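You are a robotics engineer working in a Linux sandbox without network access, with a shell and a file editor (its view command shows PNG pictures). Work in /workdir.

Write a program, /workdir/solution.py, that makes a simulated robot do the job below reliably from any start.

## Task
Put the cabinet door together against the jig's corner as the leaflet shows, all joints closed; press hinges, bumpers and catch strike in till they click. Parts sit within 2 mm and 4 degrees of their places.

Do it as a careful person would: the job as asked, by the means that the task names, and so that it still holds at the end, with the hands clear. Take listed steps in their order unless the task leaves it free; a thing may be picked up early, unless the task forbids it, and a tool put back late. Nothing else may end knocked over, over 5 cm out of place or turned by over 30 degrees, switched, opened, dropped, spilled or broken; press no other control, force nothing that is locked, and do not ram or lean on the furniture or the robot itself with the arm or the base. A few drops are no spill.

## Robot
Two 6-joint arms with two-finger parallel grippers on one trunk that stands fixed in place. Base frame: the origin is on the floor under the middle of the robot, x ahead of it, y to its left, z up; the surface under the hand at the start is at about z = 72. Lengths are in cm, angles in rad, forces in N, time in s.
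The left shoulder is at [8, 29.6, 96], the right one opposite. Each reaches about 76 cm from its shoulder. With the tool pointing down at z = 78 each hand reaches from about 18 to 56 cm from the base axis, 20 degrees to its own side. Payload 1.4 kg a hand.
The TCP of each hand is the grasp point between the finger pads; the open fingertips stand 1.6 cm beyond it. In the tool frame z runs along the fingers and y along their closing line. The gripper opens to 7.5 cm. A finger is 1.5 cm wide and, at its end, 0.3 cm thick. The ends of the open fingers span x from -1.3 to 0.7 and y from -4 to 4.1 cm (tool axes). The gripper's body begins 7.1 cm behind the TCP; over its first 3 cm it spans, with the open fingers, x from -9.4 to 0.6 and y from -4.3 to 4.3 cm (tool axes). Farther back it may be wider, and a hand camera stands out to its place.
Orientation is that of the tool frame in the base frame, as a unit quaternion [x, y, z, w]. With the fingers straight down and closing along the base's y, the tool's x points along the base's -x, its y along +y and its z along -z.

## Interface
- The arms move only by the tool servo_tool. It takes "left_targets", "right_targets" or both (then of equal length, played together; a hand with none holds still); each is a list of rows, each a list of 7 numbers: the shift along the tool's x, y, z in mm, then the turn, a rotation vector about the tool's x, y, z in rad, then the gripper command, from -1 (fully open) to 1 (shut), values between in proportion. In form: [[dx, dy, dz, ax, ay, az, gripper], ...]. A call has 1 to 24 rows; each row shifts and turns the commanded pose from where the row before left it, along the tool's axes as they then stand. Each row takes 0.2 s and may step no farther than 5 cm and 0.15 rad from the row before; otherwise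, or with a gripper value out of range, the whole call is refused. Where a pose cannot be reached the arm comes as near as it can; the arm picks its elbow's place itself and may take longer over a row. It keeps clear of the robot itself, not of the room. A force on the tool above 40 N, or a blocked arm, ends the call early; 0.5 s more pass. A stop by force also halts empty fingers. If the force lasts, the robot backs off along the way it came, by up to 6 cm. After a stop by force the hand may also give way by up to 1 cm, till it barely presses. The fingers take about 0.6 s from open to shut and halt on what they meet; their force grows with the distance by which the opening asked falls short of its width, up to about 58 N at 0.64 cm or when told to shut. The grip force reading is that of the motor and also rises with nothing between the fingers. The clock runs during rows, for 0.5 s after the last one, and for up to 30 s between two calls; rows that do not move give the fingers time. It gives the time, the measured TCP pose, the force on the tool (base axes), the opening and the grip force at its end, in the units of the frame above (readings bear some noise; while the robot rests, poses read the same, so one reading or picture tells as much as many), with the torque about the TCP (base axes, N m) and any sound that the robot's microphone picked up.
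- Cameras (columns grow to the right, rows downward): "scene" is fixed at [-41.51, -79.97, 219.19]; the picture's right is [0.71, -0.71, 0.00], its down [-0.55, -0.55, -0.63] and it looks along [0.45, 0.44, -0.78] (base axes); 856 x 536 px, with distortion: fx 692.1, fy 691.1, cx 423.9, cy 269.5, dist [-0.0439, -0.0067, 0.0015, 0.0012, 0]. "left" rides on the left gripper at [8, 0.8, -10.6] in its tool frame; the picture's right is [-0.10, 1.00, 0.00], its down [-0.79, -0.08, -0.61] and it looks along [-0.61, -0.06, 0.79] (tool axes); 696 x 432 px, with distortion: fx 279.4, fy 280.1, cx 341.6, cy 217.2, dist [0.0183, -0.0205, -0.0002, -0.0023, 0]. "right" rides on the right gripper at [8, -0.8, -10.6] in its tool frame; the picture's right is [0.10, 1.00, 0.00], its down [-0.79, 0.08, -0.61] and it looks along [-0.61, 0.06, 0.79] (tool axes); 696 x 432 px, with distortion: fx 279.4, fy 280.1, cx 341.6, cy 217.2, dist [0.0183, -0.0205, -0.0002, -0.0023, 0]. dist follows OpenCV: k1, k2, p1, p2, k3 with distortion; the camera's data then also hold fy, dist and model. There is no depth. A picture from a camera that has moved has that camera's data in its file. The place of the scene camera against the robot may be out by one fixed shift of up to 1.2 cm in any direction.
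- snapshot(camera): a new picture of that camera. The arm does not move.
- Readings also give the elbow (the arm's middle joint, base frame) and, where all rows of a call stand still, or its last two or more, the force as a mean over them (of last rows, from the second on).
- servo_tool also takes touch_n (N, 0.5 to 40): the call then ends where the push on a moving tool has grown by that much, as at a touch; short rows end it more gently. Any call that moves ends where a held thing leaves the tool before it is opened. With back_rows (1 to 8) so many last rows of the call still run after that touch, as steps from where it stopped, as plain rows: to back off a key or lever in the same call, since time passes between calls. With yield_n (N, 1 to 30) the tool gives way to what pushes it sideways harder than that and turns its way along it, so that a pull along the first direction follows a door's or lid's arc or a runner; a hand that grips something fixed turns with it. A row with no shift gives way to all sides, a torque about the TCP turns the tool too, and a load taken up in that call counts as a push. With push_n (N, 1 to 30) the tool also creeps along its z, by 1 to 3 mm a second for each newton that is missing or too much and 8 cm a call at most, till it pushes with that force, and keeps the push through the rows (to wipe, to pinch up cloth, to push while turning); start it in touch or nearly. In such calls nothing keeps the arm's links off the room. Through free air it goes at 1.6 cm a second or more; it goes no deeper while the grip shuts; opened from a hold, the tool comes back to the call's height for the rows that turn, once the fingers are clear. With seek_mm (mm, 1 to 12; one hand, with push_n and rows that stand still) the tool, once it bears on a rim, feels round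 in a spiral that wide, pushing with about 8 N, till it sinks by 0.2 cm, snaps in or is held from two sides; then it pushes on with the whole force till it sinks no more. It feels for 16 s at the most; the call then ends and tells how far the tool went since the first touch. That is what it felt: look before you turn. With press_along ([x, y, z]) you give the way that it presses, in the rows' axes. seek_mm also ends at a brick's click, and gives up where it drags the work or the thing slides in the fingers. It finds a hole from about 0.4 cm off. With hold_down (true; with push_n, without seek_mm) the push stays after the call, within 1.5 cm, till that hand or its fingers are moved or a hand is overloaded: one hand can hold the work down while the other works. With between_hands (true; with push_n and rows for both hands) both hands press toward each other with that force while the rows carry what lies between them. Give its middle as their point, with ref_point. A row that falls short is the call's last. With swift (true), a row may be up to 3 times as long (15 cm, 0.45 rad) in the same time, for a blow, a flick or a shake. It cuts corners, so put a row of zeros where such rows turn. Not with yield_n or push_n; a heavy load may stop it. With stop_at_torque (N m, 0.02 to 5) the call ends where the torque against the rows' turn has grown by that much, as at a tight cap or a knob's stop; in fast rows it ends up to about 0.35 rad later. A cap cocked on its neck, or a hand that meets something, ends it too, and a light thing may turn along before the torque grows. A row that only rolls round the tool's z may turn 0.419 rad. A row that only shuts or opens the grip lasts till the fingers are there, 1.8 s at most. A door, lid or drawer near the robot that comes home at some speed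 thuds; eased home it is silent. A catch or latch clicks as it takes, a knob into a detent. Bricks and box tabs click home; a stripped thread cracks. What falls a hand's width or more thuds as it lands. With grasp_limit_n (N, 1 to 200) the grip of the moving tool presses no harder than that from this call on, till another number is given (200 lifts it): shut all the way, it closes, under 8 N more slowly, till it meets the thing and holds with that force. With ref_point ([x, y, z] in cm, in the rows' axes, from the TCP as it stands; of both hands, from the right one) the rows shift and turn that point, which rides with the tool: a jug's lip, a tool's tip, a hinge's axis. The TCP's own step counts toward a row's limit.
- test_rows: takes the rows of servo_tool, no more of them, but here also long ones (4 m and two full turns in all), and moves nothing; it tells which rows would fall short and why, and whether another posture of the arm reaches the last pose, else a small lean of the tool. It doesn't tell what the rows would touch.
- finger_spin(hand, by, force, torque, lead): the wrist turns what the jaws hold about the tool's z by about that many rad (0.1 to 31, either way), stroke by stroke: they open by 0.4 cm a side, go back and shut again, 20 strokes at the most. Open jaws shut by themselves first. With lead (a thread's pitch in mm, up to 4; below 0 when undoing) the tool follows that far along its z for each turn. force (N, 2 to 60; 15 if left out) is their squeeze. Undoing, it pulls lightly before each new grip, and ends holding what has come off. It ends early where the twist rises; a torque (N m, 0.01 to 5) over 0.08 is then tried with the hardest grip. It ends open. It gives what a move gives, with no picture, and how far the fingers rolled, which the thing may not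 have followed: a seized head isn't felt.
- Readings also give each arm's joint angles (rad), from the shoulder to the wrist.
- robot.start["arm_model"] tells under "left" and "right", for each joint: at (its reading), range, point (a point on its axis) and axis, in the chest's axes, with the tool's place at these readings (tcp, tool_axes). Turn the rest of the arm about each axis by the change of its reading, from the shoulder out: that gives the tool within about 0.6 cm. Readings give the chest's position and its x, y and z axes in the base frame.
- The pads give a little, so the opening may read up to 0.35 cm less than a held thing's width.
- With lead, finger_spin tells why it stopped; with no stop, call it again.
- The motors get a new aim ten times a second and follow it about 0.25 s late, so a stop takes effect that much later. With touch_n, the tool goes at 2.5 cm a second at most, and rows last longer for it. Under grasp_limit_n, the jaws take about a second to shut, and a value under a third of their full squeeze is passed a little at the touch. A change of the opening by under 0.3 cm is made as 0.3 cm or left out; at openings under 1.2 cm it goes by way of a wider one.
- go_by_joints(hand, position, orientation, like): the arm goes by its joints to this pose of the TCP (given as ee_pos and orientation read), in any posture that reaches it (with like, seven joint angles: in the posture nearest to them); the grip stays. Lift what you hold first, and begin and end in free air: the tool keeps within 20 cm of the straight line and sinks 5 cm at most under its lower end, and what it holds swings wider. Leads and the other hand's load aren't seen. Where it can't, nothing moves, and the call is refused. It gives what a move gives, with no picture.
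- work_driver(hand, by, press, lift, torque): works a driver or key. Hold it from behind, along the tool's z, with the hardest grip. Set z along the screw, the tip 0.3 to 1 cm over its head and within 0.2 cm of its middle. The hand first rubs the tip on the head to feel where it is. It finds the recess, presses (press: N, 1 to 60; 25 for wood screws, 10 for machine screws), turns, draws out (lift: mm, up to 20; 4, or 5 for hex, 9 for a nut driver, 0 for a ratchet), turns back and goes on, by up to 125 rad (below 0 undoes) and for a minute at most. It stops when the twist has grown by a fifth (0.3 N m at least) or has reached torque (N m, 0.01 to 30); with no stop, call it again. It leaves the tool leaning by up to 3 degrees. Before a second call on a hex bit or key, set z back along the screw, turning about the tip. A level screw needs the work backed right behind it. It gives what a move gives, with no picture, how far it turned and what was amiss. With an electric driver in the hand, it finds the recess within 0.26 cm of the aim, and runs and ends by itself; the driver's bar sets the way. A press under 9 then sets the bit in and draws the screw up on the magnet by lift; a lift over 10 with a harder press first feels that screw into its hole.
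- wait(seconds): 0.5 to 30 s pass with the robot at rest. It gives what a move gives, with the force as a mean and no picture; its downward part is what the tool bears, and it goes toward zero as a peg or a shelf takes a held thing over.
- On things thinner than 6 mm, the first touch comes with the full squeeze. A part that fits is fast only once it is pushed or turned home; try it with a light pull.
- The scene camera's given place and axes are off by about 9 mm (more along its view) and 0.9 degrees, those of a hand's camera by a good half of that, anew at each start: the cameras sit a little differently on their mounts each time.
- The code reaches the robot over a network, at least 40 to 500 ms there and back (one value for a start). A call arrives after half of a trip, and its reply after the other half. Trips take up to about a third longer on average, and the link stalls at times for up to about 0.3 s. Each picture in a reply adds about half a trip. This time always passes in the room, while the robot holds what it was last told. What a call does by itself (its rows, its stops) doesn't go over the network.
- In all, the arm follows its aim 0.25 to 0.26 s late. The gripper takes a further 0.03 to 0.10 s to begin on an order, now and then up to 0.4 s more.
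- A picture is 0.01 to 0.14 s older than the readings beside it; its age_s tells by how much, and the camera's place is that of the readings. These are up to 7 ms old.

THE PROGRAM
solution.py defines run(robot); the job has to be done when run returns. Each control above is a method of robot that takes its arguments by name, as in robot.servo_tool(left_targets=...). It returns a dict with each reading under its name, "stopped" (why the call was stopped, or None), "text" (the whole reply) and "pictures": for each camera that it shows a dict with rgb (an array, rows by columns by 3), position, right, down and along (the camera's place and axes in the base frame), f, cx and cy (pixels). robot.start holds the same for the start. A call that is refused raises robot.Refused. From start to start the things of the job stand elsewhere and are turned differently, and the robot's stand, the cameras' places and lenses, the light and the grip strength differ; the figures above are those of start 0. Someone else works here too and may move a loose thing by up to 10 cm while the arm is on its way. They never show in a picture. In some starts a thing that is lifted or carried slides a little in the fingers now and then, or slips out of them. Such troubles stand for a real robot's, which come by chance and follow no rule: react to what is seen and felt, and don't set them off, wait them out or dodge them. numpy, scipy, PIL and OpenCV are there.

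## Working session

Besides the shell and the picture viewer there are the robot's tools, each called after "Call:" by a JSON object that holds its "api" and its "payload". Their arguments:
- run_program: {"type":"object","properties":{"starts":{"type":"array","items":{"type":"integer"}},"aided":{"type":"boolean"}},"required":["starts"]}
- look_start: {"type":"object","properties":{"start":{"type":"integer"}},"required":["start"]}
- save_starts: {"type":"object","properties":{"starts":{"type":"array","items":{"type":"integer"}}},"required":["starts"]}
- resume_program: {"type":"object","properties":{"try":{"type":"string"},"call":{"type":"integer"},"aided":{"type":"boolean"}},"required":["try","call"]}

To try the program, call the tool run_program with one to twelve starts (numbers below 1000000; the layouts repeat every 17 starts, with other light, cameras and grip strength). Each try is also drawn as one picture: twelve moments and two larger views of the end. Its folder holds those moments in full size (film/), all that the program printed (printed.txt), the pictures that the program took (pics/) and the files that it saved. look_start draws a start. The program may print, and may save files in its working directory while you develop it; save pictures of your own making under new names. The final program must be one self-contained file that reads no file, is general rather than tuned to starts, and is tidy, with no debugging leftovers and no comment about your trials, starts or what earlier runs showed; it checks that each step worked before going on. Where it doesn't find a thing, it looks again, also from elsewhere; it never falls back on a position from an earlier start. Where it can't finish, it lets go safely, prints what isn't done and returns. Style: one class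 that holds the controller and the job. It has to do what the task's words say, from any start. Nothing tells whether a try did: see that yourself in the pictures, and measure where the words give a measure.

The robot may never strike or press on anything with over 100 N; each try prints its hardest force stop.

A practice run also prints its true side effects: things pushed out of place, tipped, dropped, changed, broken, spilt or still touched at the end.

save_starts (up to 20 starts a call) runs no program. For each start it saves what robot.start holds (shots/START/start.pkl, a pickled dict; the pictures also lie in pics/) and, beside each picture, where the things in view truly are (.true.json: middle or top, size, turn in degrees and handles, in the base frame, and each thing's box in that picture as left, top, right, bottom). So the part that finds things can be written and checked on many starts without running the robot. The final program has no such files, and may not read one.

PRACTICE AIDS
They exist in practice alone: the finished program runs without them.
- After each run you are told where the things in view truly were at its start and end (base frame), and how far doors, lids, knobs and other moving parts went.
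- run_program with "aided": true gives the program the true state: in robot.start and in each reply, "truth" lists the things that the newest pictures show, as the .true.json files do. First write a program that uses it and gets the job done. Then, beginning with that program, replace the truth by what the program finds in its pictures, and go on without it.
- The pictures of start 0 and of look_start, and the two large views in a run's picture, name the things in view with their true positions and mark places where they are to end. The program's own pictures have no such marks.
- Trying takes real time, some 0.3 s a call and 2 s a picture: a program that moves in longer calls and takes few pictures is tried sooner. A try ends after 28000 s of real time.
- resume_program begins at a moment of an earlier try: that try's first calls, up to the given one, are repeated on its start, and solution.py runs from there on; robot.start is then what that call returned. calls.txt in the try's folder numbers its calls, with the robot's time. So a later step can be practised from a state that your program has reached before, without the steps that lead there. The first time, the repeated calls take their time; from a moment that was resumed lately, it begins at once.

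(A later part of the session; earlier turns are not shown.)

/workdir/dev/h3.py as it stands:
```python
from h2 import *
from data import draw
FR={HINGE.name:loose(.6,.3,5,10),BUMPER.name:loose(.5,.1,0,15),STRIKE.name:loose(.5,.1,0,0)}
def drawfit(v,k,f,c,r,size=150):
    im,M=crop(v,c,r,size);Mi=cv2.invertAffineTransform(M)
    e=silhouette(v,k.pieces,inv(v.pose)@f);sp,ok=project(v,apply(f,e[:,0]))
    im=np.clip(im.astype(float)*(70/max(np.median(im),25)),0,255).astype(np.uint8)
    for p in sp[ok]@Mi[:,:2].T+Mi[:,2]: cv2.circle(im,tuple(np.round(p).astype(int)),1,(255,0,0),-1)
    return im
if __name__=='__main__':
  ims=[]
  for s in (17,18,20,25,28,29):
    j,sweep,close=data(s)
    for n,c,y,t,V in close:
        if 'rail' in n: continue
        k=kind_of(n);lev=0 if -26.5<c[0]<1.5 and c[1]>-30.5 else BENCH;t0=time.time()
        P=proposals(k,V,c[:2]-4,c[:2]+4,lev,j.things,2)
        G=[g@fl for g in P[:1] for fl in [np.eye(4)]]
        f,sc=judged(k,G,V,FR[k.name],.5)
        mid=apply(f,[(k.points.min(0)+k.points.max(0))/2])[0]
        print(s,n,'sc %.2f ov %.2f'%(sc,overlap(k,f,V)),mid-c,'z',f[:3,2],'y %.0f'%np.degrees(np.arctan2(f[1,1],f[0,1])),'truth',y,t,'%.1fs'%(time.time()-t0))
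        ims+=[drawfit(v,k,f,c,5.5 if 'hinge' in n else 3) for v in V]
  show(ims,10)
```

```bash
cd /workdir/dev/src; cat 30_find* 40_plan*
```

```text
# ---------------------------------------------------------------- finding parts

CELL, MAP_LOW, MAP_HIGH = 0.125, np.array([-40, -90]), np.array([30, 50])


def under(relief, points):
    """What a map of the bench holds under these points."""
    cells = np.clip(np.round((points[..., :2] - MAP_LOW) / CELL).astype(int), 0, np.array(relief.shape[:2]) - 1)
    return relief[cells[..., 0], cells[..., 1]]


def overhead(views, colour, points):
    """The likeness to a material at these points, as a mean over the views; the nearer ones count more."""
    total, weights = np.zeros((2, *points.shape[:-1]), np.float32)
    for view in views:
        spots, seen = project(view, points)
        weight = 1 / ((points[seen] - np.float32(view.pose[:3, 3])) ** 2).sum(1)
        total[seen] += weight * likeness(sample(view.tones, spots[seen]), colour)
        weights[seen] += weight
    return total / (weights + 1e-5)


def footprint(image, low, cell, pieces, value=1):
    """Fills in the plan of convex pieces on a map that begins at low."""
    for piece in pieces:
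        outline = cv2.convexHull(np.round((piece[:, 1::-1] - low[::-1]) / cell * 16).astype(np.int32))
        cv2.fillConvexPoly(image, outline, value, shift=4)
    return image


def placed(kind, frame):
    return [apply(frame, piece) for piece in kind.pieces]


def standing_out(likely, plan):
    """For each place of the plan on the map, how much likelier its inside is than a band round it."""
    band = cv2.dilate(plan, np.ones((3, 3)), iterations=4) - plan
    return cv2.matchTemplate(likely, plan / plan.sum() - band / band.sum(), cv2.TM_CCORR)


def lying(kind, count):
    """The ways that a part can lie with its middle over the origin, at so many headings."""
    frames = []
    for rest in kind.rests:
        upright_and_round = len(kind.turns) > 2 and abs(rest[2, 2]) > 0.9
        centred = pose(-apply(rest, [kind.middle])[0] * (X + Y)) @ rest
        frames += list(turned(Z, np.linspace(0, 360, 1 if upright_and_round else count, False)) @ centred)
    return np.array(frames)


def proposals(kind, views, low, high, ground, count):
    """Rough poses on the ground, the best first, at which the kind's plan stands out from its surroundings."""
    radius = length(kind.points - kind.middle).max()
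    cell = np.clip(radius / 25, 0.15, 0.3)
    size = int(radius / cell) + 8
    points = plane(low - size * cell, high + size * cell, cell, 0)
    points[..., 2] = under(ground, points)
    height = 2 * kind.half[2] if kind.rims is not None else min(np.ptp(kind.points[:, 0]) / 2, 1.3)
    likely = overhead(views, kind.colour, points + np.float32(height * Z))
    likely[points[..., 2] > 3.5] = 0
    points = points[size:-size, size:-size]
    frames = lying(kind, int(8 * radius) + 4)
    best, which = np.full(points.shape[:2], -1.0), np.zeros(points.shape[:2], int)
    for index, frame in enumerate(frames):
        pieces = placed(kind, frame)[:1 if kind.rims is not None else None]
        plan = footprint(np.zeros((2 * size + 1,) * 2, np.float32), np.full(2, -size * cell), cell, pieces)
        score = standing_out(likely, plan)
        which[score > best] = index
        best = np.maximum(best, score)
    found = []
    for _ in range(count):
        at = np.unravel_index(best.argmax(), best.shape)
        found.append(pose(points[at]) @ frames[which[at]])
        best[length(points - points[at]) < max(2, np.ptp(kind.points[:, :2], axis=0).min())] = -1
    return found


def best_views(views, kind, frame, count=4):
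    """The views that show the most of a part, and the largest."""
    def worth(view):
        return project(view, apply(frame, kind.points))[1].mean() ** 2 / length(view.pose[:3, 3] - frame[:3, 3])

    return sorted(views, key=worth, reverse=True)[:count]


def masked(view, pieces):
    """The view with these convex pieces left out of what it shows clearly."""
    back = inv(view.pose)
    local = [piece for piece in (apply(back, piece) for piece in pieces) if piece[:, 2].max() > 1]
    return SimpleNamespace(**{**vars(view), "clear": paint(view.clear.copy(), view, local, 0, margin=2)})


def zoomed(view, spot, cell, size):
    """The part of a view round a spot, so many pixels either way, at about so many cm a pixel."""
    scale = length(view.pose[:3, 3] - spot) / view.lens[0, 0] / cell
    corner = size - scale * pixels(view, apply(inv(view.pose), [spot]))[0]
    warp = np.array([[scale, 0, corner[0]], [0, scale, corner[1]], [0, 0, 1]])
    tones, clear = (cv2.warpAffine(image, warp[:2], (2 * size + 1,) * 2) for image in (view.tones, view.clear))
    return SimpleNamespace(pose=view.pose, lens=warp @ view.lens, distortion=view.distortion, tones=tones, clear=clear)


def overlaps(kind, frames, shifts, views):
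    """For each pose and each shift of it, from 0 to 1: how nearly the outline covers a patch of its material and no more."""
    spot = apply(frames[0], [kind.middle])[0]
    cell = max(0.09, length(kind.points - kind.middle).max() / 22)
    size, spare = 40, int(1.5 * length(shifts).max() / cell) + 2
    total, weights = np.zeros((2, len(frames), len(shifts)))
    for view in views:
        patch = zoomed(view, spot, cell, size + spare)
        clear = patch.clear.astype(np.float32)
        likely = likeness(patch.tones, kind.colour) * clear
        at = pixels(patch, apply(inv(view.pose), spot + shifts)) - size
        for i, frame in enumerate(frames):
            inside = paint(np.zeros_like(clear), patch, placed(kind, inv(view.pose) @ frame), 1)[spare:-spare, spare:-spare]
            band = cv2.dilate(inside, np.ones((3, 3)), iterations=5) - inside
            hit, stray, seen = (cv2.matchTemplate(image, part, cv2.TM_CCORR) / (inside.sum() + 1)
                                for image, part in ((likely, inside), (likely, band), (clear, inside)))
            ratio = hit / (stray + 0.8 * seen + 0.2)
            total[i] += sample(seen * (ratio + cv2.dilate(ratio, np.ones((3, 3)))) / 2, at)
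            weights[i] += sample(seen, at)
    return total / np.maximum(weights, 0.5)


def likely_poses(kind, views, guess, reach):
    """The few poses near a guess in which a piece of hardware best matches the pictures, however it lies."""
    middle = apply(guess, [kind.middle])[0]
    spot = np.r_[middle[:2], apply(guess, kind.points)[:, 2].min()]
    frames, steps = pose(spot) @ lying(kind, 30 if kind is HINGE else 16), np.linspace(-reach, reach, 25)
    shifts = grid(steps, steps, [0])
    scores = overlaps(kind, frames, shifts, best_views(views, kind, guess, 3))
    return [pose(shifts[scores[i].argmax()]) @ frames[i] for i in np.argsort(-scores.max(1))[:4]]


def marks_seen(kind, frame, views):
    """From 0 to 1, how much darker the board's holes and groove look than the wood beside them."""
    spots, steps, normals = np.moveaxis(kind.marks, 1, 0)
    darker = [0.15]
    for view in views:
        facing = (unit(apply(inv(frame), [view.pose[:3, 3]]) - spots) * normals).sum(1) > 0.35
        pixel, seen = project(view, apply(frame, [spots, spots + steps, spots - steps]))
        dark, *beside = sample(view.tones, pixel)[..., 0] + 1.0
        darker += list((1 - dark / np.mean(beside, 0))[facing & seen.all(0)])
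    return np.mean(np.clip(darker, 0, 0.4)) / 0.4


def find_jig(views):
    """The jig's pose in the frame of the views, by its dark plate."""
    best, middle = (-1, None), pose([13.25, 15.25, 0])
    for level in (71.8, 72.6, 73.4):
        points = plane([5, -45], [80, 60], 0.3, level)
        likely = np.pad(overhead(views, PLATE, points), 80)
        for frame in turned(Z, np.arange(-30, 31, 2)) @ middle:
            plan, low = np.zeros((161, 161), np.float32), np.full(2, -24)
            footprint(plan, low, 0.3, [apply(frame, box((-26.5, 0), (-30.5, 0), (0, 0)))])
            score = standing_out(likely, footprint(plan, low, 0.3, apply(frame, STRIPS), 0))
            if score.max() > best[0]:
                best = score.max(), pose(points.reshape(-1, 3)[score.argmax()]) @ frame
    return best_fit(JIG, pose(grid(*[[-0.4, 0.4]] * 3)) @ best[1], views, loose(1, 0.6, 0, 2), 0.8)


def find_wall(views):
    """The x at which the bench ends."""
    points = plane([5, -62], [40, 30], 0.25, BENCH)
    return points[(np.percentile(overhead(views, TABLE, points), 85, axis=1) > 0.5).sum(), 0, 0]


def wall_pieces(wall):
    return [grid([wall], [y, y + 10], [BENCH, 10, 30]) for y in range(-120, 70, 10)]


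def woodwork(views, things):
    """A height map of the low wooden fixtures on the bench, such as the rack that the planks lie on."""
    wood = np.uint8(overhead(views, WOOD, plane(MAP_LOW, MAP_HIGH, CELL, 0.3)) > 0.6)
    known = footprint(np.zeros_like(wood), MAP_LOW, CELL, [piece for thing in things for piece in placed(thing.kind, thing.pose)])
    wood = cv2.morphologyEx(wood & 1 - cv2.dilate(known, np.ones((13, 13))), cv2.MORPH_OPEN, np.ones((6, 6)))
    heights = np.where(wood, 0.3, BENCH).astype(np.float32)
    racked = [apply(thing.pose, 1.1 * PLANK.points) for thing in things if thing.kind is PLANK]
    return np.maximum(heights, footprint(np.full_like(heights, BENCH), MAP_LOW, CELL, racked, BENCH + 0.1))


def clutter(views, things, wall):
    """A height map of whatever dark or metal stands on the bench: what no two pictures see past."""
    points = plane(MAP_LOW, MAP_HIGH, 2 * CELL, BENCH)
    inside = (points[..., 0] > -28) & (points[..., 0] < wall - 0.8) & (points[..., 1] < 30)
    white = [piece for thing in things if thing.kind.colour == WHITE for piece in placed(thing.kind, thing.pose)]
    verdicts = []
    for view in views:
        solid = np.maximum(likeness(view.tones, METAL), likeness(view.tones, RUBBER)) > 0.4
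        verdicts.append(np.where(solid, masked(view, white + wall_pieces(wall)).clear, 2 * view.clear))
    heights = np.full(inside.shape, BENCH, np.float32)
    for level in np.arange(0.2, 12, 0.5):
        column = np.float32(points[inside] * [1, 1, 0] + level * Z)
        votes = np.array([sample(verdict, project(view, column)[0], cv2.INTER_NEAREST) * project(view, column)[1]
                          for view, verdict in zip(views, verdicts)])
        solid, free = (votes == 1).sum(0), (votes == 2).sum(0)
        inside[inside] = (solid >= 2) & (free < np.maximum(2, solid / 3))
        heights[inside] = level + 0.5
    heights[inside] = 30
    heights[points[..., 0] > wall] = 60
    return heights.repeat(2, 0).repeat(2, 1)


def freedom_of(kind):
    """How a part's pose may differ from the way that it was taken to lie."""
    if kind.rims is None:
        return loose(0.6, 0.3, 5, 10) if kind is HINGE else loose(0.5, 0.1, 0, 15)
    return loose(0.6, 0.4, 8, 3) if kind is PLANK else loose(0.6, 0, 0, 4)


def viewing_distance(kind):
    return 18 + length(kind.points).max() / 2


def fitted(kind, guess, views, plain, freedom, reach):
    """The pose fitted from a guess, with its score: about 1 for the real thing, below 0.5 for none.

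    The plain views are the same ones without what looks like the part's material but is something else.
    """
    count = 3 if kind.rims is None else 6
    frame, score = fit_edges(kind, guess, best_views(views, kind, guess, count), freedom, reach)
    if kind.rims is None:
        score = 1.45 * score ** 0.3 * overlaps(kind, [frame], np.zeros((1, 3)), best_views(plain, kind, guess, count)).item() ** 1.5
    return frame, score


def judged(kind, guess, views, plain):
    """As fitted, but it also counts whether a board's marks are there and whether hardware lies as it mostly does."""
    frame, score = fitted(kind, guess, views, plain, freedom_of(kind), 0.5 if kind.rims is None else 0.8)
    if kind.rims is not None and len(kind.marks):
        score *= 0.55 + 0.55 * marks_seen(kind, frame, best_views(views, kind, frame, 6))
    elif kind in (BUMPER, STRIKE) and abs(frame[2, 2] - kind.rests[0, 2, 2]) > 0.5:
        score *= 0.86
    return frame, score


def exposed(thing, relief):
    """The thing's kind without those rims that lie against or under something else."""
    if thing.kind.rims is None:
        return thing.kind
    points = apply(thing.pose, thing.kind.rims[:, 0])
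    return SimpleNamespace(**{**vars(thing.kind), "rims": thing.kind.rims[points[:, 2] > under(relief, points)[:, 2] + 0.1]})
# ---------------------------------------------------------------- room to move

RADII = np.array([0, 0.125, 0.25, 0.5, 1, 2], np.float32)
ATTITUDES = aimed(0, 0, 0, *grid(np.arange(-180, 180, 15), np.arange(-45, 61, 15), np.arange(-45, 46, 15)).T)


def raise_map(heights, thing):
    """Raises a height map to the thing's upper faces."""
    for piece, faces in zip(placed(thing.kind, thing.pose), thing.kind.faces):
        first, last = (np.clip((ends[:2] - MAP_LOW) / CELL + 1, 0, heights.shape).astype(int)
                       for ends in (piece.min(0) - CELL, piece.max(0)))
        patch = heights[first[0]:last[0], first[1]:last[1]]
        faces = faces @ inv(thing.pose)
        slopes = np.where(faces[:, 2] < 0, np.minimum(faces[:, 2], -1e-3), np.maximum(faces[:, 2], 1e-3))
        places = MAP_LOW + CELL * grid(*map(np.arange, first, last))
        levels = -(places @ faces[:, :2].T + faces[:, 3] - 0.02) / slopes
        top, bottom = levels[:, slopes > 0].min(1), levels[:, slopes < 0].max(1)
        np.maximum(patch, np.where(top >= bottom, top - 0.02, BENCH).reshape(patch.shape), out=patch, casting="unsafe")


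def grown(heights):
    """The height map with everything on it made wider by each of RADII."""
    discs = [cv2.getStructuringElement(cv2.MORPH_ELLIPSE, (2 * round(radius / CELL) + 1,) * 2) for radius in RADII]
    return np.stack([cv2.dilate(heights, disc) for disc in discs], -1)


def gaps(relief, points):
    """How far points are from what the map shows. Height counts double, as it is the better known."""
    return np.minimum(RADII, 2 * (points[..., 2:].astype(np.float32) - under(relief, points))).max(-1)


def gripper_points(opening):
    """Points on the gripper and its wrist, and how many times more room than the fingertips each of them wants."""
    levels = [1.6, 1.25, 0.9, 0.3, -0.4, -1, -1.6, -2.4, -3.5, -4.7, -6]
    sections = np.column_stack([np.interp(levels, FINGER[::-1, 0], column[::-1]) for column in FINGER.T])
    points = np.concatenate([
        *finger_points(opening, sections, np.linspace(0, 1, 4)),
        grid(np.linspace(-9.4, 0.6, 5), np.linspace(-4.3, 4.3, 5), [-7.1]), box((-9.4, 0.6), (-4.3, 4.3), (-10.1, -10)),
        box((6.5, 9.8), (-2.2, 2.2), (-13, -9.3)), lathe([(4.5, -14), (4.5, -19)], WRIST[0], sides=8)])
    return points, np.interp(points[:, 2], [-7, 0], [4, 1])


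def room(arm, relief, tools, opening, load=None):
    """The room round the gripper at these poses, by its tightest point; below zero if the arm cannot get there."""
    points, wants = gripper_points(opening)
    if load is not None:
        points, wants = np.concatenate([points, load]), np.r_[wants, np.full(len(load), 2)]
    flat, points = tools.reshape(-1, 4, 4).astype(np.float32), points.astype(np.float32)
    result, reached = np.full(len(flat), -1.0), np.flatnonzero(flat[:, 2, 2] < 0.2)
    reached = reached[(gaps(relief, apply(flat[reached], points[::23])) > -2).all(1)]
    joints = joints_for(arm, flat[reached])
    reached, joints = reached[slack(joints) > 0.04], joints[slack(joints) > 0.04]
    for first in range(0, len(reached), 500):
        batch = slice(first, first + 500)
        body = off_body(apply(forward(arm.hand, joints[batch])[:, -1], points[wants > 3.9])).min(1)
        body = np.minimum(body, off_body(apply(inv(base_of(arm)) @ flat[reached[batch]], points[wants < 3.9][::5])).min(1))
        result[reached[batch]] = np.minimum((gaps(relief, apply(flat[reached[batch]], points)) / wants).min(1), body / 2)
    return result.reshape(tools.shape[:-2])


def strain(arm, tools):
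    """A cost for postures near the joints' limits or across the trunk."""
    joints = joints_for(arm, tools)
    return 0.1 / np.maximum(slack(joints), 0.01) + 3 * np.maximum(joints[..., 0] - 0.9, 0)


def awkwardness(arm, relief, tools, opening, hover=2.5):
    """The cost of working at these poses, coming straight down to them; infinite where that cannot be done."""
    clear = room(arm, relief, tools, opening)
    costs, fine = np.full(clear.shape, np.inf), clear > 0.1
    reached = slack(joints_for(arm, pose(hover * Z) @ tools[fine])) > 0.03
    costs[fine] = np.where(reached, 0.5 / clear[fine] + strain(arm, tools[fine]), np.inf)
    return costs


def route(arm, relief, goal, load):
    """The lowest way through free air to the goal, as poses to go to in turn."""
    def clearance(stops):
        path = np.concatenate([between(arm, *pair, np.linspace(0, 1, 25)) for pair in zip(stops, stops[1:])])
        ends = np.minimum(length(path[:, :3, 3] - stops[0][:3, 3]), length(path[:, :3, 3] - goal[:3, 3]))
        return (room(arm, relief, path, arm.opening, load) - np.minimum(0.45, 0.2 * ends - 0.3)).min()

    ways = [[arm.tool, goal]]
    for back, up in sorted(grid([0, 3, 7, 12], [0, 2, 4, 7, 11, 16]).tolist(), key=sum)[1:]:
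        level = min(arm.tool[2, 3], goal[2, 3]) + up
        ways.append([arm.tool, *(pose([-back, 0, max(level - end[2, 3], 0)]) @ end for end in (arm.tool, goal)), goal])
    return next((way for way in ways if clearance(way) >= 0), None) or max(ways, key=clearance)


# ---------------------------------------------------------------- grasps

def lowest(tools, opening=0):
    """How far the fingers reach down from the TCP."""
    return (finger_points(opening).reshape(-1, 3) @ np.swapaxes(tools[..., :3, :3], -1, -2))[..., 2].min(-1)


def board_grasps(kind):
    """Tool poses in a board's frame with the fingers on its long sides, what each costs, and the width between them."""
    depths, spans = ([0.7], [0, 1.5, 3, 8.4]) if kind is PLANK else ([0.62, 1.4], np.array([0, 0.15, 0.3]) * kind.half.max())
    flip, pitch, depth, shift = grid([0, 180], np.arange(-45, 56, 7.5), depths, np.unique([spans, np.negative(spans)])).T
    tools = aimed(0, 0, 0, flip, pitch)
    tools[:, 0, 3] = shift - apply(tools, [[-0.15, 0, 1.3]])[:, 0, 0]
    tools[:, 2, 3] = kind.half[2] - depth - lowest(tools)
    costs = np.abs(shift) / 3 + (pitch / 30) ** 2 / depth + 1 / depth
    return turned(Z, 0 if kind is RAIL else 90) @ tools, costs, 2 * kind.half[:2].min()


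def hinge_grasps():
    """The same for the sides of a hinge's arm."""
    flip, pitch, height, depth = grid([0, 180], np.arange(-105, 106, 7.5), [3.2, 4.4, 5.4], [0.6, 1.1]).T
    tools = pose(0.6 * X + np.outer(height, Z)) @ aimed(0, 0, 0, flip, pitch) @ pose(np.outer(depth - 1.6, Z) + 0.2 * X)
    return tools, np.abs(height - 4.2) / 2 + 1 / depth, 1.7


def head_grasps(kind):
    """The same for the round head of a bumper or the strike; the more of its side the pads cover, the better."""
    radius, height = kind.pieces[0][16, ::2]
    flip, pitch, depth, shift = grid([0, 180], np.arange(-142.5, 143, 7.5), [0.15, 0.3, 0.5], [-0.25, 0, 0.25]).T
    tools = pose(height / 2 * Z) @ aimed(0, 0, 0, flip, pitch) @ pose(np.outer(depth - 1.6, Z) + np.outer(shift + 0.16, X))
    x, _, z = np.moveaxis(apply(inv(tools), np.linspace(0, height, 9)[:, None] * Z), -1, 0)
    inside = np.min([1.6 - z, FINGER_FRONT - x, x - np.interp(z, FINGER[::-1, 0], FINGER[::-1, 1])], 0)
    cover = np.clip(0.5 + inside / 0.5, 0, 1).mean(1)
    return tools[cover > 0.55], 8 * (1 - cover[cover > 0.55]), 2 * radius


def grasps_of(kind):
    return board_grasps(kind) if kind.rims is not None else hinge_grasps() if kind is HINGE else head_grasps(kind)


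def outline(kind):
    """Points all round a thing, close enough together to check its room by."""
    if kind.rims is None:
        return kind.points[::3]
    counts = np.ceil(kind.half[:2] * 1.5).astype(int) + 1
    bottom = grid(*(np.linspace(-half, half, count) for half, count in zip(kind.half, counts)), [-kind.half[2]])
    return np.concatenate([kind.points, bottom[(np.abs(bottom[:, :2]) > kind.half[:2] - 0.01).any(1)]])
```

```bash
cd /workdir/dev/src; cat 50_class*
```

```text
# ---------------------------------------------------------------- the job

# Where the left hand looks from at first (x, y, z, yaw, pitch, lean); the right one does the same 50 cm to the right.
SURVEY = np.array([[30, 50, 86, 15, -8, 0], [45, 50, 87, 0, 25, 0], [40, 44, 86, -50, 10, 0], [30, 36, 92, -10, -20, 25],
                   [45, 28, 90, 0, 15, 0], [42, 20, 86, 40, 35, 0], [46, 12, 88, -15, 20, -20], [32, 12, 87, -65, -10, 0],
                   [28, 22, 88, 0, -22, 0], [36, 30, 88, 65, -5, 0], [40, 38, 86, -15, 42, -15]])
SWEEP = np.array([[-15, 20, 0], [8, 20, 0], [-13, -14, 0], [8, -38, 0], [10, -54, 0], [-2, -56, 0], [-15, -54, 0]])
SIGHT = np.array([-0.33, 0, 0.944])  # in the tool's axes, the line of sight that passes just under the fingertips
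BENCH_LOW, BENCH_HIGH = np.array([-28, -67]), np.array([20, 31])


class DoorJob:
    def __init__(self, robot):
        self.robot = robot
        self.arms = self.left, self.right = [SimpleNamespace(
            hand=hand, state=np.r_[JOINT_ERRORS.ravel(), np.zeros(12)], mount=drawn_mount(hand), bench=None, joints=None,
            drift=np.zeros(6), lead=np.zeros(6), trim=np.zeros(6), force=np.zeros(3), point=FINGERTIP, asked=FULL_OPENING,
            held=None, grasp=None, parked=False)
            for hand in HANDS]
        self.read(robot.start)
        for arm in self.arms:
            arm.command = arm.reading
        self.things, self.clutter = [], None

    # ------------------------------------------------------------ controller

    def read(self, reply):
        """Takes in a reply. The joints' readings are coarser than the tool's, so they are worked out from that."""
        for arm in self.arms:
            hand = arm.hand
            reading = pose(reply[f"{hand}_ee_pos"], Rotation.from_quat(reply[f"{hand}_orientation"]).as_rotvec())
            by_joints = forward(hand, np.delete(reply[f"{hand}_joint angles"], 2))[-1]
            arm.reading = nudged(reading, twist_between(reading, by_joints) * np.repeat([0, 0.5], 3))
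            joints = inverse(hand, arm.reading)
            if arm.joints is not None:
                arm.drift = np.clip(arm.drift + (joints - arm.joints) / 0.004, -1, 1)
            arm.joints, arm.terms = joints, error_terms(hand, joints, arm.drift)
            arm.tool = true_frames(hand, arm.state, joints, arm.terms)[-1]
            arm.opening = reply[f"{hand}_opening"]
            if arm.held:
                arm.held.pose = arm.tool @ inv(arm.grasp)
        self.reply = reply

    def play(self, *moves, **options):
        """Plays paths of commanded poses, given as (arm, path); true if nothing stopped them."""
        rows = {}
        for arm, path in moves:
            steps = inv(np.concatenate([[arm.command], path[:-1]])) @ path
            grip = np.full(len(path), 1 - 2 * arm.asked / FULL_OPENING)
            rows[f"{arm.hand}_targets"] = np.column_stack([10 * steps[:, :3, 3], rotvec(steps), grip]).tolist()
        for first in range(0, len(path), 24):
            self.read(self.robot.servo_tool(**{key: part[first:first + 24] for key, part in rows.items()}, **options))
            stopped = self.reply["stopped"] or "out of reach" in self.reply["text"]
            if stopped:
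                self.note("STOPPED", self.reply["stopped"], [l for l in self.reply["text"].split("\n") if "reach" in l])
                break
        for arm, path in moves:
            arm.command = path[-1]
            if stopped:
                self.anchor(arm)
        return not stopped

    def anchor(self, arm):
        """Makes the commanded pose known again after a call that was cut short, by setting it to where the tool is."""
        arm.command, arm.lead, arm.force = arm.reading, np.zeros(6), np.zeros(3)
        try:
            self.read(self.robot.go_by_joints(
                hand=arm.hand, position=arm.reading[:3, 3].tolist(), like=list(self.reply[f"{arm.hand}_joint angles"]),
                orientation=Rotation.from_matrix(arm.reading[:3, :3]).as_quat().tolist()))
        except self.robot.Refused:
            arm.trim = np.zeros(6)

    def commands(self, arm, path, force):
        """What to command so that the tool truly follows a path and comes to exert a force: the joints are soft."""
        joints = joints_for(arm, path)
        joints -= (error_terms(arm.hand, joints, arm.drift)[:, 1:] * arm.state[6:18].reshape(2, 6)).sum(1)
        frames = forward(arm.hand, joints)
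        levers = jacobian(arm.hand, frames, apply(frames[:, -1], [arm.point])[:, 0])[..., :3]
        give = np.einsum("nij,nj->ni", levers, np.linspace(arm.force, force, len(path))) / STIFFNESS
        for step, target in zip(np.diff(joints, axis=0), joints[1:]):
            arm.lead = np.clip(arm.lead + 3 * step, -FRICTION, FRICTION)
            target += arm.lead + arm.trim
        arm.force = np.array(force, float)
        return forward(arm.hand, np.clip(joints + give, *LIMITS + [[0.01], [-0.01]])[1:])[:, -1]

    def move(self, *ways, pace=4.0, force=(0, 0, 0), **options):
        """Moves each arm through its true poses, given as (arm, pose, ...), at so many cm a row; true unless stopped."""
        paths = [[arm.tool] for arm, *_ in ways]
        for leg in range(1, len(ways[0])):
            for count in itertools.count(1 + int(length((force - ways[0][0].force) * [1, 1, 0.25]))):
                parts = [between(way[0], path[-1], way[leg], eased(count)) for way, path in zip(ways, paths)]
                steps = np.concatenate([inv(part[:-1]) @ part[1:] for part in parts])
                swings = np.concatenate([np.diff(joints_for(way[0], part)[:, :4], axis=0) for way, part in zip(ways, parts)])
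                turn = max(length(rotvec(steps)).max(), np.abs(swings).max())
                if length(steps[:, :3, 3]).max() <= pace and turn <= min(0.12, pace / 15) or count > 70:
                    break
            for path, part in zip(paths, parts):
                path.extend(part[1:])
        moves = [(way[0], self.commands(way[0], np.array(path), force)) for way, path in zip(ways, paths)]
        moves = [(arm, np.concatenate([path, path[[-1, -1]]])) for arm, path in moves]
        for arm, _ in moves:
            arm.parked = False
        return self.play(*((arm, reachable_steps(arm.command, path)) for arm, path in moves), **options)

    def settle(self, arm, goal, tolerance=0.12):
        """Corrects a free arm till its tool is at the goal; returns how far off it stays."""
        for _ in range(6):
            error = twist_between(arm.tool, goal)
            if length(error * np.repeat([1, 4], 3)) < tolerance or length(error[:3]) > 1.5:
                break
            arm.trim = np.clip(arm.trim + 0.55 * (joints_for(arm, goal) - joints_for(arm, arm.tool)), -0.04, 0.04)
            self.move((arm, goal))
        return length(arm.tool[:3, 3] - goal[:3, 3])

    def set_fingers(self, opening, *arms, **options):
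        for arm in arms:
            arm.asked = float(np.clip(opening, 0, FULL_OPENING))
        self.play(*((arm, np.array([arm.command] * 3)) for arm in arms), **options)

    def rest(self, arm):
        for _ in range(4):
            before = arm.reading
            self.read(self.robot.wait(seconds=0.5))
            if length(before[:3, 3] - arm.reading[:3, 3]) < 0.1:
                break
            self.note("restless", length(before[:3, 3] - arm.reading[:3, 3]))

    def snapshot(self, arm):
        """A view from a hand's camera, once the arm has come to rest."""
        self.rest(arm)
        picture = self.robot.snapshot(camera=arm.hand)["pictures"][arm.hand]
        lens = np.array([[picture["f"], 0, picture["cx"] - 0.5], [0, picture["fy"], picture["cy"] - 0.5], [0, 0, 1]])
        view = SimpleNamespace(hand=arm.hand, rgb=picture["rgb"], lens=lens, distortion=np.array(picture["dist"], float),
                               joints=arm.joints, terms=arm.terms, opening=arm.opening, pose=arm.tool @ arm.mount)
        view.clear = clear_of_gripper(view, arm.mount)
        if arm.bench is not None:
            view.tones = toned(view.rgb, arm.bench)
        return view

    # ------------------------------------------------------------ calibration and survey

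    def calibrate(self):
        """Finds each camera's mount, each arm's errors, and the jig, whose frame is the world from here on."""
        self.move((self.left, aimed(40, 40, 104, 0, 68)), (self.right, aimed(40, -25, 104, 0, 68)))
        fingers, views = ({hand: [] for hand in HANDS} for _ in range(2))
        for next_opening in (4, 0):
            for arm in self.arms:
                fingers[arm.hand].append(self.snapshot(arm))
            self.set_fingers(next_opening, *self.arms)
        for arm in self.arms:
            arm.state[18:24] = mount_from_fingers(arm.hand, fingers[arm.hand])[0]
            arm.mount = nudged(drawn_mount(arm.hand), arm.state[18:24])
        for stand in SURVEY:
            self.move((self.left, aimed(*stand)), (self.right, aimed(*stand - [0, 50, 0, 0, 0, 0])))
            for arm in self.arms:
                views[arm.hand].append(self.snapshot(arm))
        for arm in self.arms:
            own = arm.views = views[arm.hand]
            arm.prior, arm.information = calibration(own, arm.state[18:24], 73)
            for view, camera in zip(own, modelled_cameras(own, arm.prior)[0]):
                view.pose = camera
            side = 25 * HANDS[arm.hand]
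            arm.bench = bench_tone(own, plane([25, side - 30], [62, side + 30], 0.7, 72))
            for view in own:
                view.tones = toned(view.rgb, arm.bench)
            jig, share = find_jig(own)
            if share < 0.5:
                raise RuntimeError("the jig isn't seen")
            arm.prior[24:30] = np.r_[inv(jig)[:3, 3], rotvec(inv(jig))]
            arm.information[24:30, 24:30] = np.diag(np.repeat([1, 0.015], 3) ** -2)
            self.register(arm, [(JIG, np.eye(4), np.zeros((0, 6)))])

    def register(self, arm, things):
        state = registration(arm.views, arm.prior, arm.information, things)
        arm.state, arm.mount = state[:30], nudged(drawn_mount(arm.hand), state[18:24])
        self.read(self.reply)
```

```bash
cd /workdir/dev/src; cat 60_handle* 99_run*; cat ../h8.py; cat ../ed.py
```

```text
    def survey(self):
        """Finds all parts and whatever is in the way, and lets the boards improve the calibration."""
        views = self.left.views + self.right.views
        leaflet = best_fit(LEAFLET, pose(grid([2], [-13, -11.5, -10], [BENCH])), views, loose(0.3, 0, 0, 1), 1)[0]
        self.things, self.wall = [thing_at(JIG, np.eye(4)), thing_at(LEAFLET, leaflet)], find_wall(views)
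        self.clutter = np.full(np.round((MAP_HIGH - MAP_LOW) / CELL).astype(int), BENCH, np.float32)
        for kind in (*BOARDS, BLOCK):
            frame, score = self.spot(kind, views, BENCH_LOW, BENCH_HIGH, 3)[0]
            if score > 0.4:
                self.things.append(thing_at(kind, frame))
        for arm in self.arms:
            near = [thing for thing in self.things[2:] if (thing.pose[1, 3] > 0) == (arm is self.left)]
            self.register(arm, [(JIG, np.eye(4), np.zeros((0, 6)))] + [
                (thing.kind, thing.pose, freedom_of(thing.kind)) for thing in near])
        self.clutter = clutter(views, self.things, self.wall)
        views += self.sweep()
        for kind in (*BOARDS, *HARDWARE):
            if len(self.all(kind)) < (*BOARDS, *HARDWARE).count(kind):
                self.things.append(self.find(kind, views, BENCH_LOW, BENCH_HIGH) or self.search(kind))
                self.unclutter(self.things[-1])
        self.clutter = np.maximum(self.clutter, woodwork(views, self.things))

    def others(self, *without):
        return [thing for thing in self.things if not any(thing is other for other in without)]

    def all(self, kind):
        return [thing for thing in self.things if thing.kind is kind]

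    def unclutter(self, thing):
        """Forgets the clutter round a thing, as it was the thing itself."""
        near = footprint(np.zeros(self.clutter.shape, np.uint8), MAP_LOW, CELL, [apply(thing.pose, thing.kind.points)])
        near = cv2.distanceTransform(1 - near, cv2.DIST_L2, 3) * CELL < (3 if thing.kind is HINGE else 2)
        self.clutter[near & (self.clutter < apply(thing.pose, thing.kind.points)[:, 2].max() + 2.2)] = BENCH

    def sweep(self, distance=27):
        """Pictures of the whole bench from above."""
        return [view for spot in SWEEP for view in self.look(spot + np.zeros(3), distance)]

    def plain(self, kind, views, *without):
        """The views without the known things that could be taken for one of this kind."""
        alike = [thing for thing in self.others(*without) if thing.kind.colour in LOOK_ALIKE[kind.colour]]
        pieces = [piece for thing in alike for piece in placed(thing.kind, thing.pose)]
        pieces += FENCES if kind.colour == WOOD else wall_pieces(self.wall) if kind.colour != RUBBER else []
        return [masked(view, pieces) for view in views]

    def spot(self, kind, views, low, high, count):
        """Poses within these bounds at which the views seem to show a new thing of this kind, with their scores, the best first."""
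        plain, fits = self.plain(kind, views), []
        ground = self.heights(self.things[:2] if kind.rims is not None else [thing for thing in self.things if thing.kind.rims is not None])
        if kind is not HINGE:
            ground = np.where(self.clutter > 3.5, self.clutter, np.maximum(ground, 0.2 if kind is PLANK else BENCH))
        for guess in proposals(kind, plain, low, high, ground, count):
            if kind.rims is None:
                guesses = likely_poses(kind, plain, guess, 2.5 if kind is HINGE else 1)
            else:
                guesses = guess @ turned(Z, [0, 180][:2 // len(kind.turns)])
            fits.append(max((judged(kind, guess, views, plain) for guess in guesses), key=lambda fit: fit[1]))
        return sorted(fits, key=lambda fit: -fit[1])

    def find(self, kind, views, low, high):
        """A new thing of this kind within these bounds, or None. What the views leave in doubt gets a closer look."""
        best, least = None, 0.55
        for frame, score in self.spot(kind, views, low, high, 4):
            self.note("find", kind.name, round(score, 2), frame[:3, 3], frame[:3, 2])
            if 0.3 < score < 0.66 and least < 0.6:
                middle = apply(frame, [kind.middle])[0]
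                frame, score = self.spot(kind, self.look(middle, viewing_distance(kind), 2), middle[:2] - 3, middle[:2] + 3, 1)[0]
                self.note(" close", round(score, 2), frame[:3, 3], frame[:3, 2])
            if score > least:
                best, least = thing_at(kind, frame), score
        return best

    def search(self, kind):
        for distance in (32, 24):
            thing = self.find(kind, self.sweep(distance), BENCH_LOW, BENCH_HIGH)
            if thing:
                return thing
        raise RuntimeError(f"no {kind.name} is seen")

    def find_again(self, thing):
        """Looks for a thing round where it was last, then all over the bench."""
        middle = apply(thing.pose, [thing.kind.middle])[0] * [1, 1, 0] + Z
        views = self.look(middle, viewing_distance(thing.kind) + 2, 2)
        others = self.things = self.others(thing)
        try:
            low, high = np.maximum(middle[:2] - 13, BENCH_LOW), np.minimum(middle[:2] + 13, BENCH_HIGH)
            thing.pose = (self.find(thing.kind, views, low, high) or self.search(thing.kind)).pose
        finally:
            self.things = [*others, thing]

    # ------------------------------------------------------------ moving about and looking

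    def heights(self, things):
        heights = np.full_like(self.clutter, BENCH)
        for thing in things:
            raise_map(heights, thing)
        return heights

    def relief(self, *without):
        """The height map of the bench, as grown() gives it, without these things and those in the hands."""
        return grown(np.maximum(self.clutter, self.heights(self.others(*without, self.left.held, self.right.held))))

    def travel(self, arm, goal):
        """Takes a hand through free air to a pose, with the other one out of its way."""
        other = self.right if arm is self.left else self.left
        if not other.parked:
            side = HANDS[other.hand]
            self.go(other, base_of(other) @ aimed(26, 50 * side, 92, 35 * side))
            other.parked = True
        self.go(arm, goal)

    def go(self, arm, goal):
        load = apply(inv(arm.grasp), outline(arm.held.kind)) if arm.held else None
        arm.trim = arm.trim / 2
        if not self.move((arm, *route(arm, self.relief(), goal, load)[1:]), pace=2.5 if arm.held else 4):
            raise RuntimeError(f"the {arm.hand} hand was {self.reply['stopped']}")

    def look(self, point, distance, count=1):
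        """Pictures of a point from about this distance, from as steeply above as can be, each from another side."""
        relief, views = self.relief(), []
        attitudes, distances = np.tile(ATTITUDES, (2, 1, 1)), np.repeat([distance, distance + 7], len(ATTITUDES))
        stands = pose(point) @ attitudes @ pose(-np.array([8, 0, -10.6]) - np.outer(distances, SIGHT))
        sights = apply(attitudes, [SIGHT])[:, 0]
        rays_back = point + 0.5 * Z - sights[:, None] * np.arange(1, 12)[:, None]
        costs = 8 * (1 + sights[:, 2]) + distances / 3 + 3 * (under(relief, rays_back)[..., 0] > rays_back[..., 2]).any(1)
        costs = np.where(stands[:, 2, 3] > 6, costs, np.inf)
        costs = costs + [np.where(room(arm, relief, stands, arm.opening) > 0.45, strain(arm, stands), np.inf) for arm in self.arms]
        for _ in range(count):
            effort = [np.abs(joints_for(arm, stands) - arm.joints).max(1) / 2 + arm.parked for arm in self.arms]
            side, best = np.unravel_index((costs + effort).argmin(), costs.shape)
            if np.isinf(costs[side, best]):
                break
            self.travel(self.arms[side], stands[best])
            views.append(self.snapshot(self.arms[side]))
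            costs += 6 * np.exp(-(length(sights - sights[best]) / 0.5) ** 2)
        return views

    def confirm(self, thing, views, freedom=None, reach=0.6):
        """Fits a thing to new pictures near where it is thought to be; true if it is there."""
        kind = exposed(thing, self.relief(thing))
        freedom = loose(0.6, 0, 0, 4 if kind.rims is not None else 10) if freedom is None else freedom
        frame, score = fitted(kind, thing.pose, views, self.plain(kind, views, thing), freedom, reach)
        self.note("confirm", thing.kind.name, round(score, 2), twist_between(thing.pose, frame), frame[:3, 3])
        if score > 0.45:
            thing.pose = frame
        return score > 0.45

    def note(self, *words):
        print(f"[{self.reply['time']:.0f}]", *words)

    # ------------------------------------------------------------ carrying

    def stages(self, thing, relief):
        """Poses at which the thing could be put down for a new grip: on flat, free places that both hands reach."""
        radius = length(thing.kind.points[:, :2]).max()
        frames = turned(Z, np.arange(0, 360, 30))[:, None] @ thing.kind.rests
        places = grid(np.arange(-24, 0, 2.5), np.arange(-55, 26, 2.5), [0])
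        places[:, 2] = under(relief, places)[:, 0]
        places = places[(places[:, 2] <= 0.01) & (under(relief, places)[:, 5] < places[:, 2] + 0.7)]
        poses = (pose(places)[:, None, None] @ frames).reshape(len(places), -1, 4, 4)
        ground = under(relief, apply(poses, outline(thing.kind))) - places[:, 2, None, None, None]
        fits = (ground[..., 3].max(-1) < 0.05) & (ground[..., 0].min(-1) > -0.05) & (apply(poses, thing.kind.points)[..., 0].min(-1) > -29)
        chosen, worth = [], fits.mean(1) - 0.01 * length(places - [-16, -18, 0])
        for _ in range(6):
            best = worth.argmax()
            chosen.append(poses[best][fits[best]])
            worth[length(places - places[best]) < max(9, radius)] = -9
        return np.concatenate(chosen)

    def plan(self, thing, goals, penalties):
        """The first step of the cheapest way to one of the goals: the hand, its grasp and opening, and where to let go."""
        kind = thing.kind
        grasps, costs, width = grasps_of(kind)
        relief, around = self.relief(thing), self.relief()
        turns = kind.turns[:max(1, len(kind.turns) // 2)] if kind is not PLANK else kind.turns
        goals, penalties = (goals[:, None] @ turns).reshape(-1, 4, 4), np.repeat(penalties, len(turns))
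        starts = thing.pose @ turns
        openings = np.minimum(width + np.array([0.6, 1.1, 1.9]), FULL_OPENING)
        takes = np.array([[awkwardness(arm, around, starts[:, None] @ grasps, opening) for opening in openings] for arm in self.arms])
        takes += np.where([room(arm, relief, starts[:, None] @ grasps, width) > 0 for arm in self.arms], 0, np.inf)[:, None]
        takes += 30 * np.abs((starts[:, None] @ grasps)[..., 2, 1]) ** 2
        first = takes.min((1, 2)) + costs
        stops, remaining = goals, penalties
        holds = np.array([awkwardness(arm, relief, goals[:, None] @ grasps, width + 0.35) for arm in self.arms])
        if kind.rims is None:
            tools = goals[:, None] @ grasps
            holds += 8 * (1 + tools[..., 2, :3] @ [-0.6, 0, 0.8]) + (12 if kind is HINGE else 3) * (1 + tools[..., 2, 2])
        if (first[:, None] + holds + remaining[:, None]).min() > 16:
            stages = self.stages(thing, relief)
            between_holds = np.array([awkwardness(arm, relief, stages[:, None] @ grasps, width + 1.1) for arm in self.arms])
            stops, holds = np.concatenate([goals, stages]), np.concatenate([holds, between_holds], 1)
            remaining = np.r_[penalties, np.full(len(stages), np.inf)]
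            for _ in range(3):
                onward = (holds + remaining[:, None]).min(1) + costs
                remaining[len(goals):] = (between_holds + onward[:, None]).min((0, 2)) + 6
        total = first[:, None] + holds + remaining[:, None]
        side, stop, grasp = np.unravel_index(total.argmin(), total.shape)
        opening, start = np.unravel_index(takes[side, :, :, grasp].argmin(), takes.shape[1:3])
        self.note("plan", thing.kind.name, self.arms[side].hand, "cost", total.min().round(1), first[side, grasp].round(1), "stop", stop, "of", len(goals), stops[stop][:3, 3],
                  "tool z", (starts[start] @ grasps[grasp])[:3, 2], (stops[stop] @ grasps[grasp])[:3, 2], "at", grasps[grasp][:3, 3], openings[opening])
        if np.isinf(total.min()):
            return None
        thing.pose = starts[start]
        return SimpleNamespace(arm=self.arms[side], grasp=grasps[grasp], width=width, release=stops[stop],
                               opening=openings[opening], last=stop < len(goals))

    def descend(self, arm, goal, height):
        """Brings the tool straight down to the goal, correcting it at this height; returns how far off it stays."""
        self.move((arm, pose(height * Z) @ goal), pace=1)
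        self.settle(arm, pose(height * Z) @ goal)
        self.move((arm, goal), pace=0.4)
        return length(arm.tool[:3, 3] - goal[:3, 3])

    def hover(self, arm, tool, height):
        """The pose this high over another, or as high as the arm gets."""
        poses = pose(np.linspace(height, 2, 8)[:, None] * Z) @ tool
        return poses[np.argmax(slack(joints_for(arm, poses)) > 0.04)]

    def pick(self, thing, step):
        """Takes a thing as planned; false if it had moved or isn't in the fingers."""
        arm, before = step.arm, thing.pose
        self.set_fingers(step.opening, arm)
        self.travel(arm, self.hover(arm, thing.pose @ step.grasp, 5))
        if not self.confirm(thing, [self.snapshot(arm)]) or length(thing.pose[:3, 3] - before[:3, 3]) > 0.5:
            return False
        tool = thing.pose @ step.grasp
        depth = apply(thing.pose, thing.kind.points)[:, 2].max() - tool[2, 3] - lowest(tool)
        off = self.descend(arm, tool, min(depth, 1.5) + 0.4)
        self.note(" down", twist_between(tool, arm.tool))
        off = self.settle(arm, tool, 0.15)
        self.note(" settled", twist_between(tool, arm.tool))
        self.set_fingers(0, arm)
        self.note(" closed", arm.opening, self.reply[f"{arm.hand}_finger_force"], twist_between(tool, arm.tool))
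        arm.held, arm.grasp = thing, inv(thing.pose) @ arm.tool
        self.move((arm, self.hover(arm, arm.tool, 4)), pace=1)
        self.check_grasp(arm)
        return abs(arm.opening - step.width) < 0.4

    def check_grasp(self, arm):
        """Measures how the thing lies in the fingers; false if it isn't there."""
        thing, axes = arm.held, np.kron(np.eye(2), arm.tool[:3, :3].T)
        found = self.confirm(thing, [self.snapshot(arm)], np.diag([0.3, 0.05, 0.3, 0.01, 0.08, 0.01]) @ axes)
        arm.grasp = inv(thing.pose) @ arm.tool
        self.note(" in hand", found, arm.opening, arm.grasp[:3, 3])
        return found

    def put(self, step):
        arm = step.arm
        self.travel(arm, self.hover(arm, step.release @ arm.grasp, 3))
        self.check_grasp(arm)
        tool = step.release @ arm.grasp
        self.descend(arm, pose(-0.15 * Z) @ tool, 1.5)
        self.note(" put", twist_between(tool, arm.tool))
        thing, arm.held = arm.held, None
        self.set_fingers(step.width + 0.45, arm)
        self.move((arm, self.hover(arm, arm.tool, 5)), pace=1)
        thing.pose = step.release
        return self.confirm(thing, [self.snapshot(arm)])

    def carry(self, thing, goals, penalties):
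        for _ in range(6):
            step = self.plan(thing, goals, penalties)
            if self.pick(thing, step):
                self.put(step)
                if step.last:
                    return
        raise RuntimeError("carry")

    # ------------------------------------------------------------ pushing

    def push(self, thing, goal, way, force):
        """Pushes a board along x or y with the shut fingertips, till it stands at its goal against this force."""
        kind, relief, around = thing.kind, self.relief(thing), self.relief()
        along = way @ goal[:3, :3]
        piece = min(kind.pieces, key=lambda piece: (piece @ along).min())
        face = along * (piece @ along).min() - 0.6 * (X + Y - way) @ goal[:3, :3]
        start, end = (apply(frame, [face])[0] for frame in (thing.pose, goal))
        tips = apply(ATTITUDES, gripper_points(0)[0][:176])
        tips[..., 2] += 0.3 - tips[..., 2].min(1, keepdims=True)
        ahead = np.where(tips[..., 2] < apply(thing.pose, piece)[:, 2].max() + 0.1, tips @ way, -9)
        lead, touching = ahead.max(1), ahead > ahead.max(1, keepdims=True) - 0.05
        side = np.cross(Z, way)
        aside = (tips @ side * touching).sum(1) / touching.sum(1)
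        width = np.where(touching, tips @ side - aside[:, None], 0).max(1)
        tools = pose(start * [1, 1, 0] - np.outer(lead, way) - np.outer(aside, side) + np.outer(0.3 - lowest(ATTITUDES), Z)) @ ATTITUDES
        travel = (end - start) @ way
        starts, ends = pose(-0.7 * way) @ tools, pose(travel * way) @ tools
        costs = np.array([awkwardness(arm, around, starts, 0) + awkwardness(arm, relief, pose(-0.8 * way) @ ends, 0, 1) + 2 * arm.parked
                          + np.abs(joints_for(arm, starts) - arm.joints).max(1) / 2 for arm in self.arms])
        costs += 4 * (1 + ATTITUDES[:, 2, 2]) + 2 * (lead - ahead[:, :].max(1, where=tips[..., 2] < 0.7, initial=-9)) * 10 - width
        hand, best = np.unravel_index(costs.argmin(), costs.shape)
        if np.isinf(costs[hand, best]):
            raise RuntimeError(f"no hand can push the {kind.name}")
        arm = self.arms[hand]
        self.set_fingers(0, arm)
        self.travel(arm, self.hover(arm, starts[best], 3))
        self.descend(arm, starts[best], 0.6)
        self.note(" push", kind.name, way, arm.hand, "cost", costs.min().round(1), "tool", ATTITUDES[best][:3, 2], ATTITUDES[best][:3, 0], "travel %.2f" % travel, twist_between(starts[best], arm.tool)[:3])
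        self.move((arm, ends[best]), pace=0.5, force=way)
        self.note(" slid", twist_between(ends[best], arm.tool), self.reply[f"{arm.hand}_ft_force"], self.reply["stopped"])
        self.move((arm, ends[best]), force=force * way)
        self.note(" pushed", twist_between(ends[best], arm.tool), self.reply[f"{arm.hand}_ft_force"], self.reply["stopped"])
        reached = min((arm.tool - tools[best])[:3, 3] @ way, travel)
        thing.pose = pose(reached * way) @ thing.pose
        back = pose(-0.5 * way) @ arm.tool
        self.move((arm, back), pace=1)
        self.move((arm, self.hover(arm, back, 4)), pace=1.5)
        return arm


def run(robot):
    DoorJob(robot).run()
from h3 import *
def door7():
    j=restore('/workdir/runs/022_start7/ck_d.pkl',None);k=restore('/workdir/runs/025_start7/ck_cal.pkl',None)
    j.wall=k.wall;j.clutter=k.clutter;j.things+=[t for t in k.things if t.kind.rims is None]
    j.all(CATCH_STILE)[0].pose=pose([-20.25,-14,.95]);j.all(HINGE_STILE)[0].pose=pose([-2.75,-14,.95])
    return j
if __name__=='__main__':
    j=door7();things(j)
    for t,g in ((j.all(STRIKE)[0],[-21.25,-14,2.3]),(j.all(BUMPER)[0],[-21.25,-2.5,2.35]),(j.all(BUMPER)[1],[-21.25,-25.5,2.35]),(j.all(HINGE)[0],[-2.25,-6,2.4]),(j.all(HINGE)[1],[-2.25,-22,2.4])):
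        t0=time.time();j.plan(t,pose([g]),np.zeros(1));print(time.time()-t0)
    t0=time.time();j.relief();print('relief',time.time()-t0)
import re
D='/workdir/dev/src/'
def sub(f,a,b,n=1):
    s=open(D+f).read(); assert a in s,(f,a); open(D+f,'w').write(s.replace(a,b) if n==0 else s.replace(a,b,n))
def fn(f,name,new):
    """replace a function or method by name"""
    s=open(D+f).read()
    m=re.search(r'^( *)(@staticmethod\n *)?def '+name+r'\(.*?(?=^\1(?:def |@|# ---|class |[A-Z_]+[ ,].*=)|^[^ \n]|\Z)',s,re.S|re.M); assert m,(f,name)
    tail=m[0][len(m[0].rstrip('\n')):]
    open(D+f,'w').write(s[:m.start()]+(new.strip('\n')+tail if new.strip() else '')+s[m.end():])
def add(f,new):
    s=open(D+f).read(); open(D+f,'w').write(s.rstrip('\n')+'\n'+new.rstrip('\n')+'\n')
```

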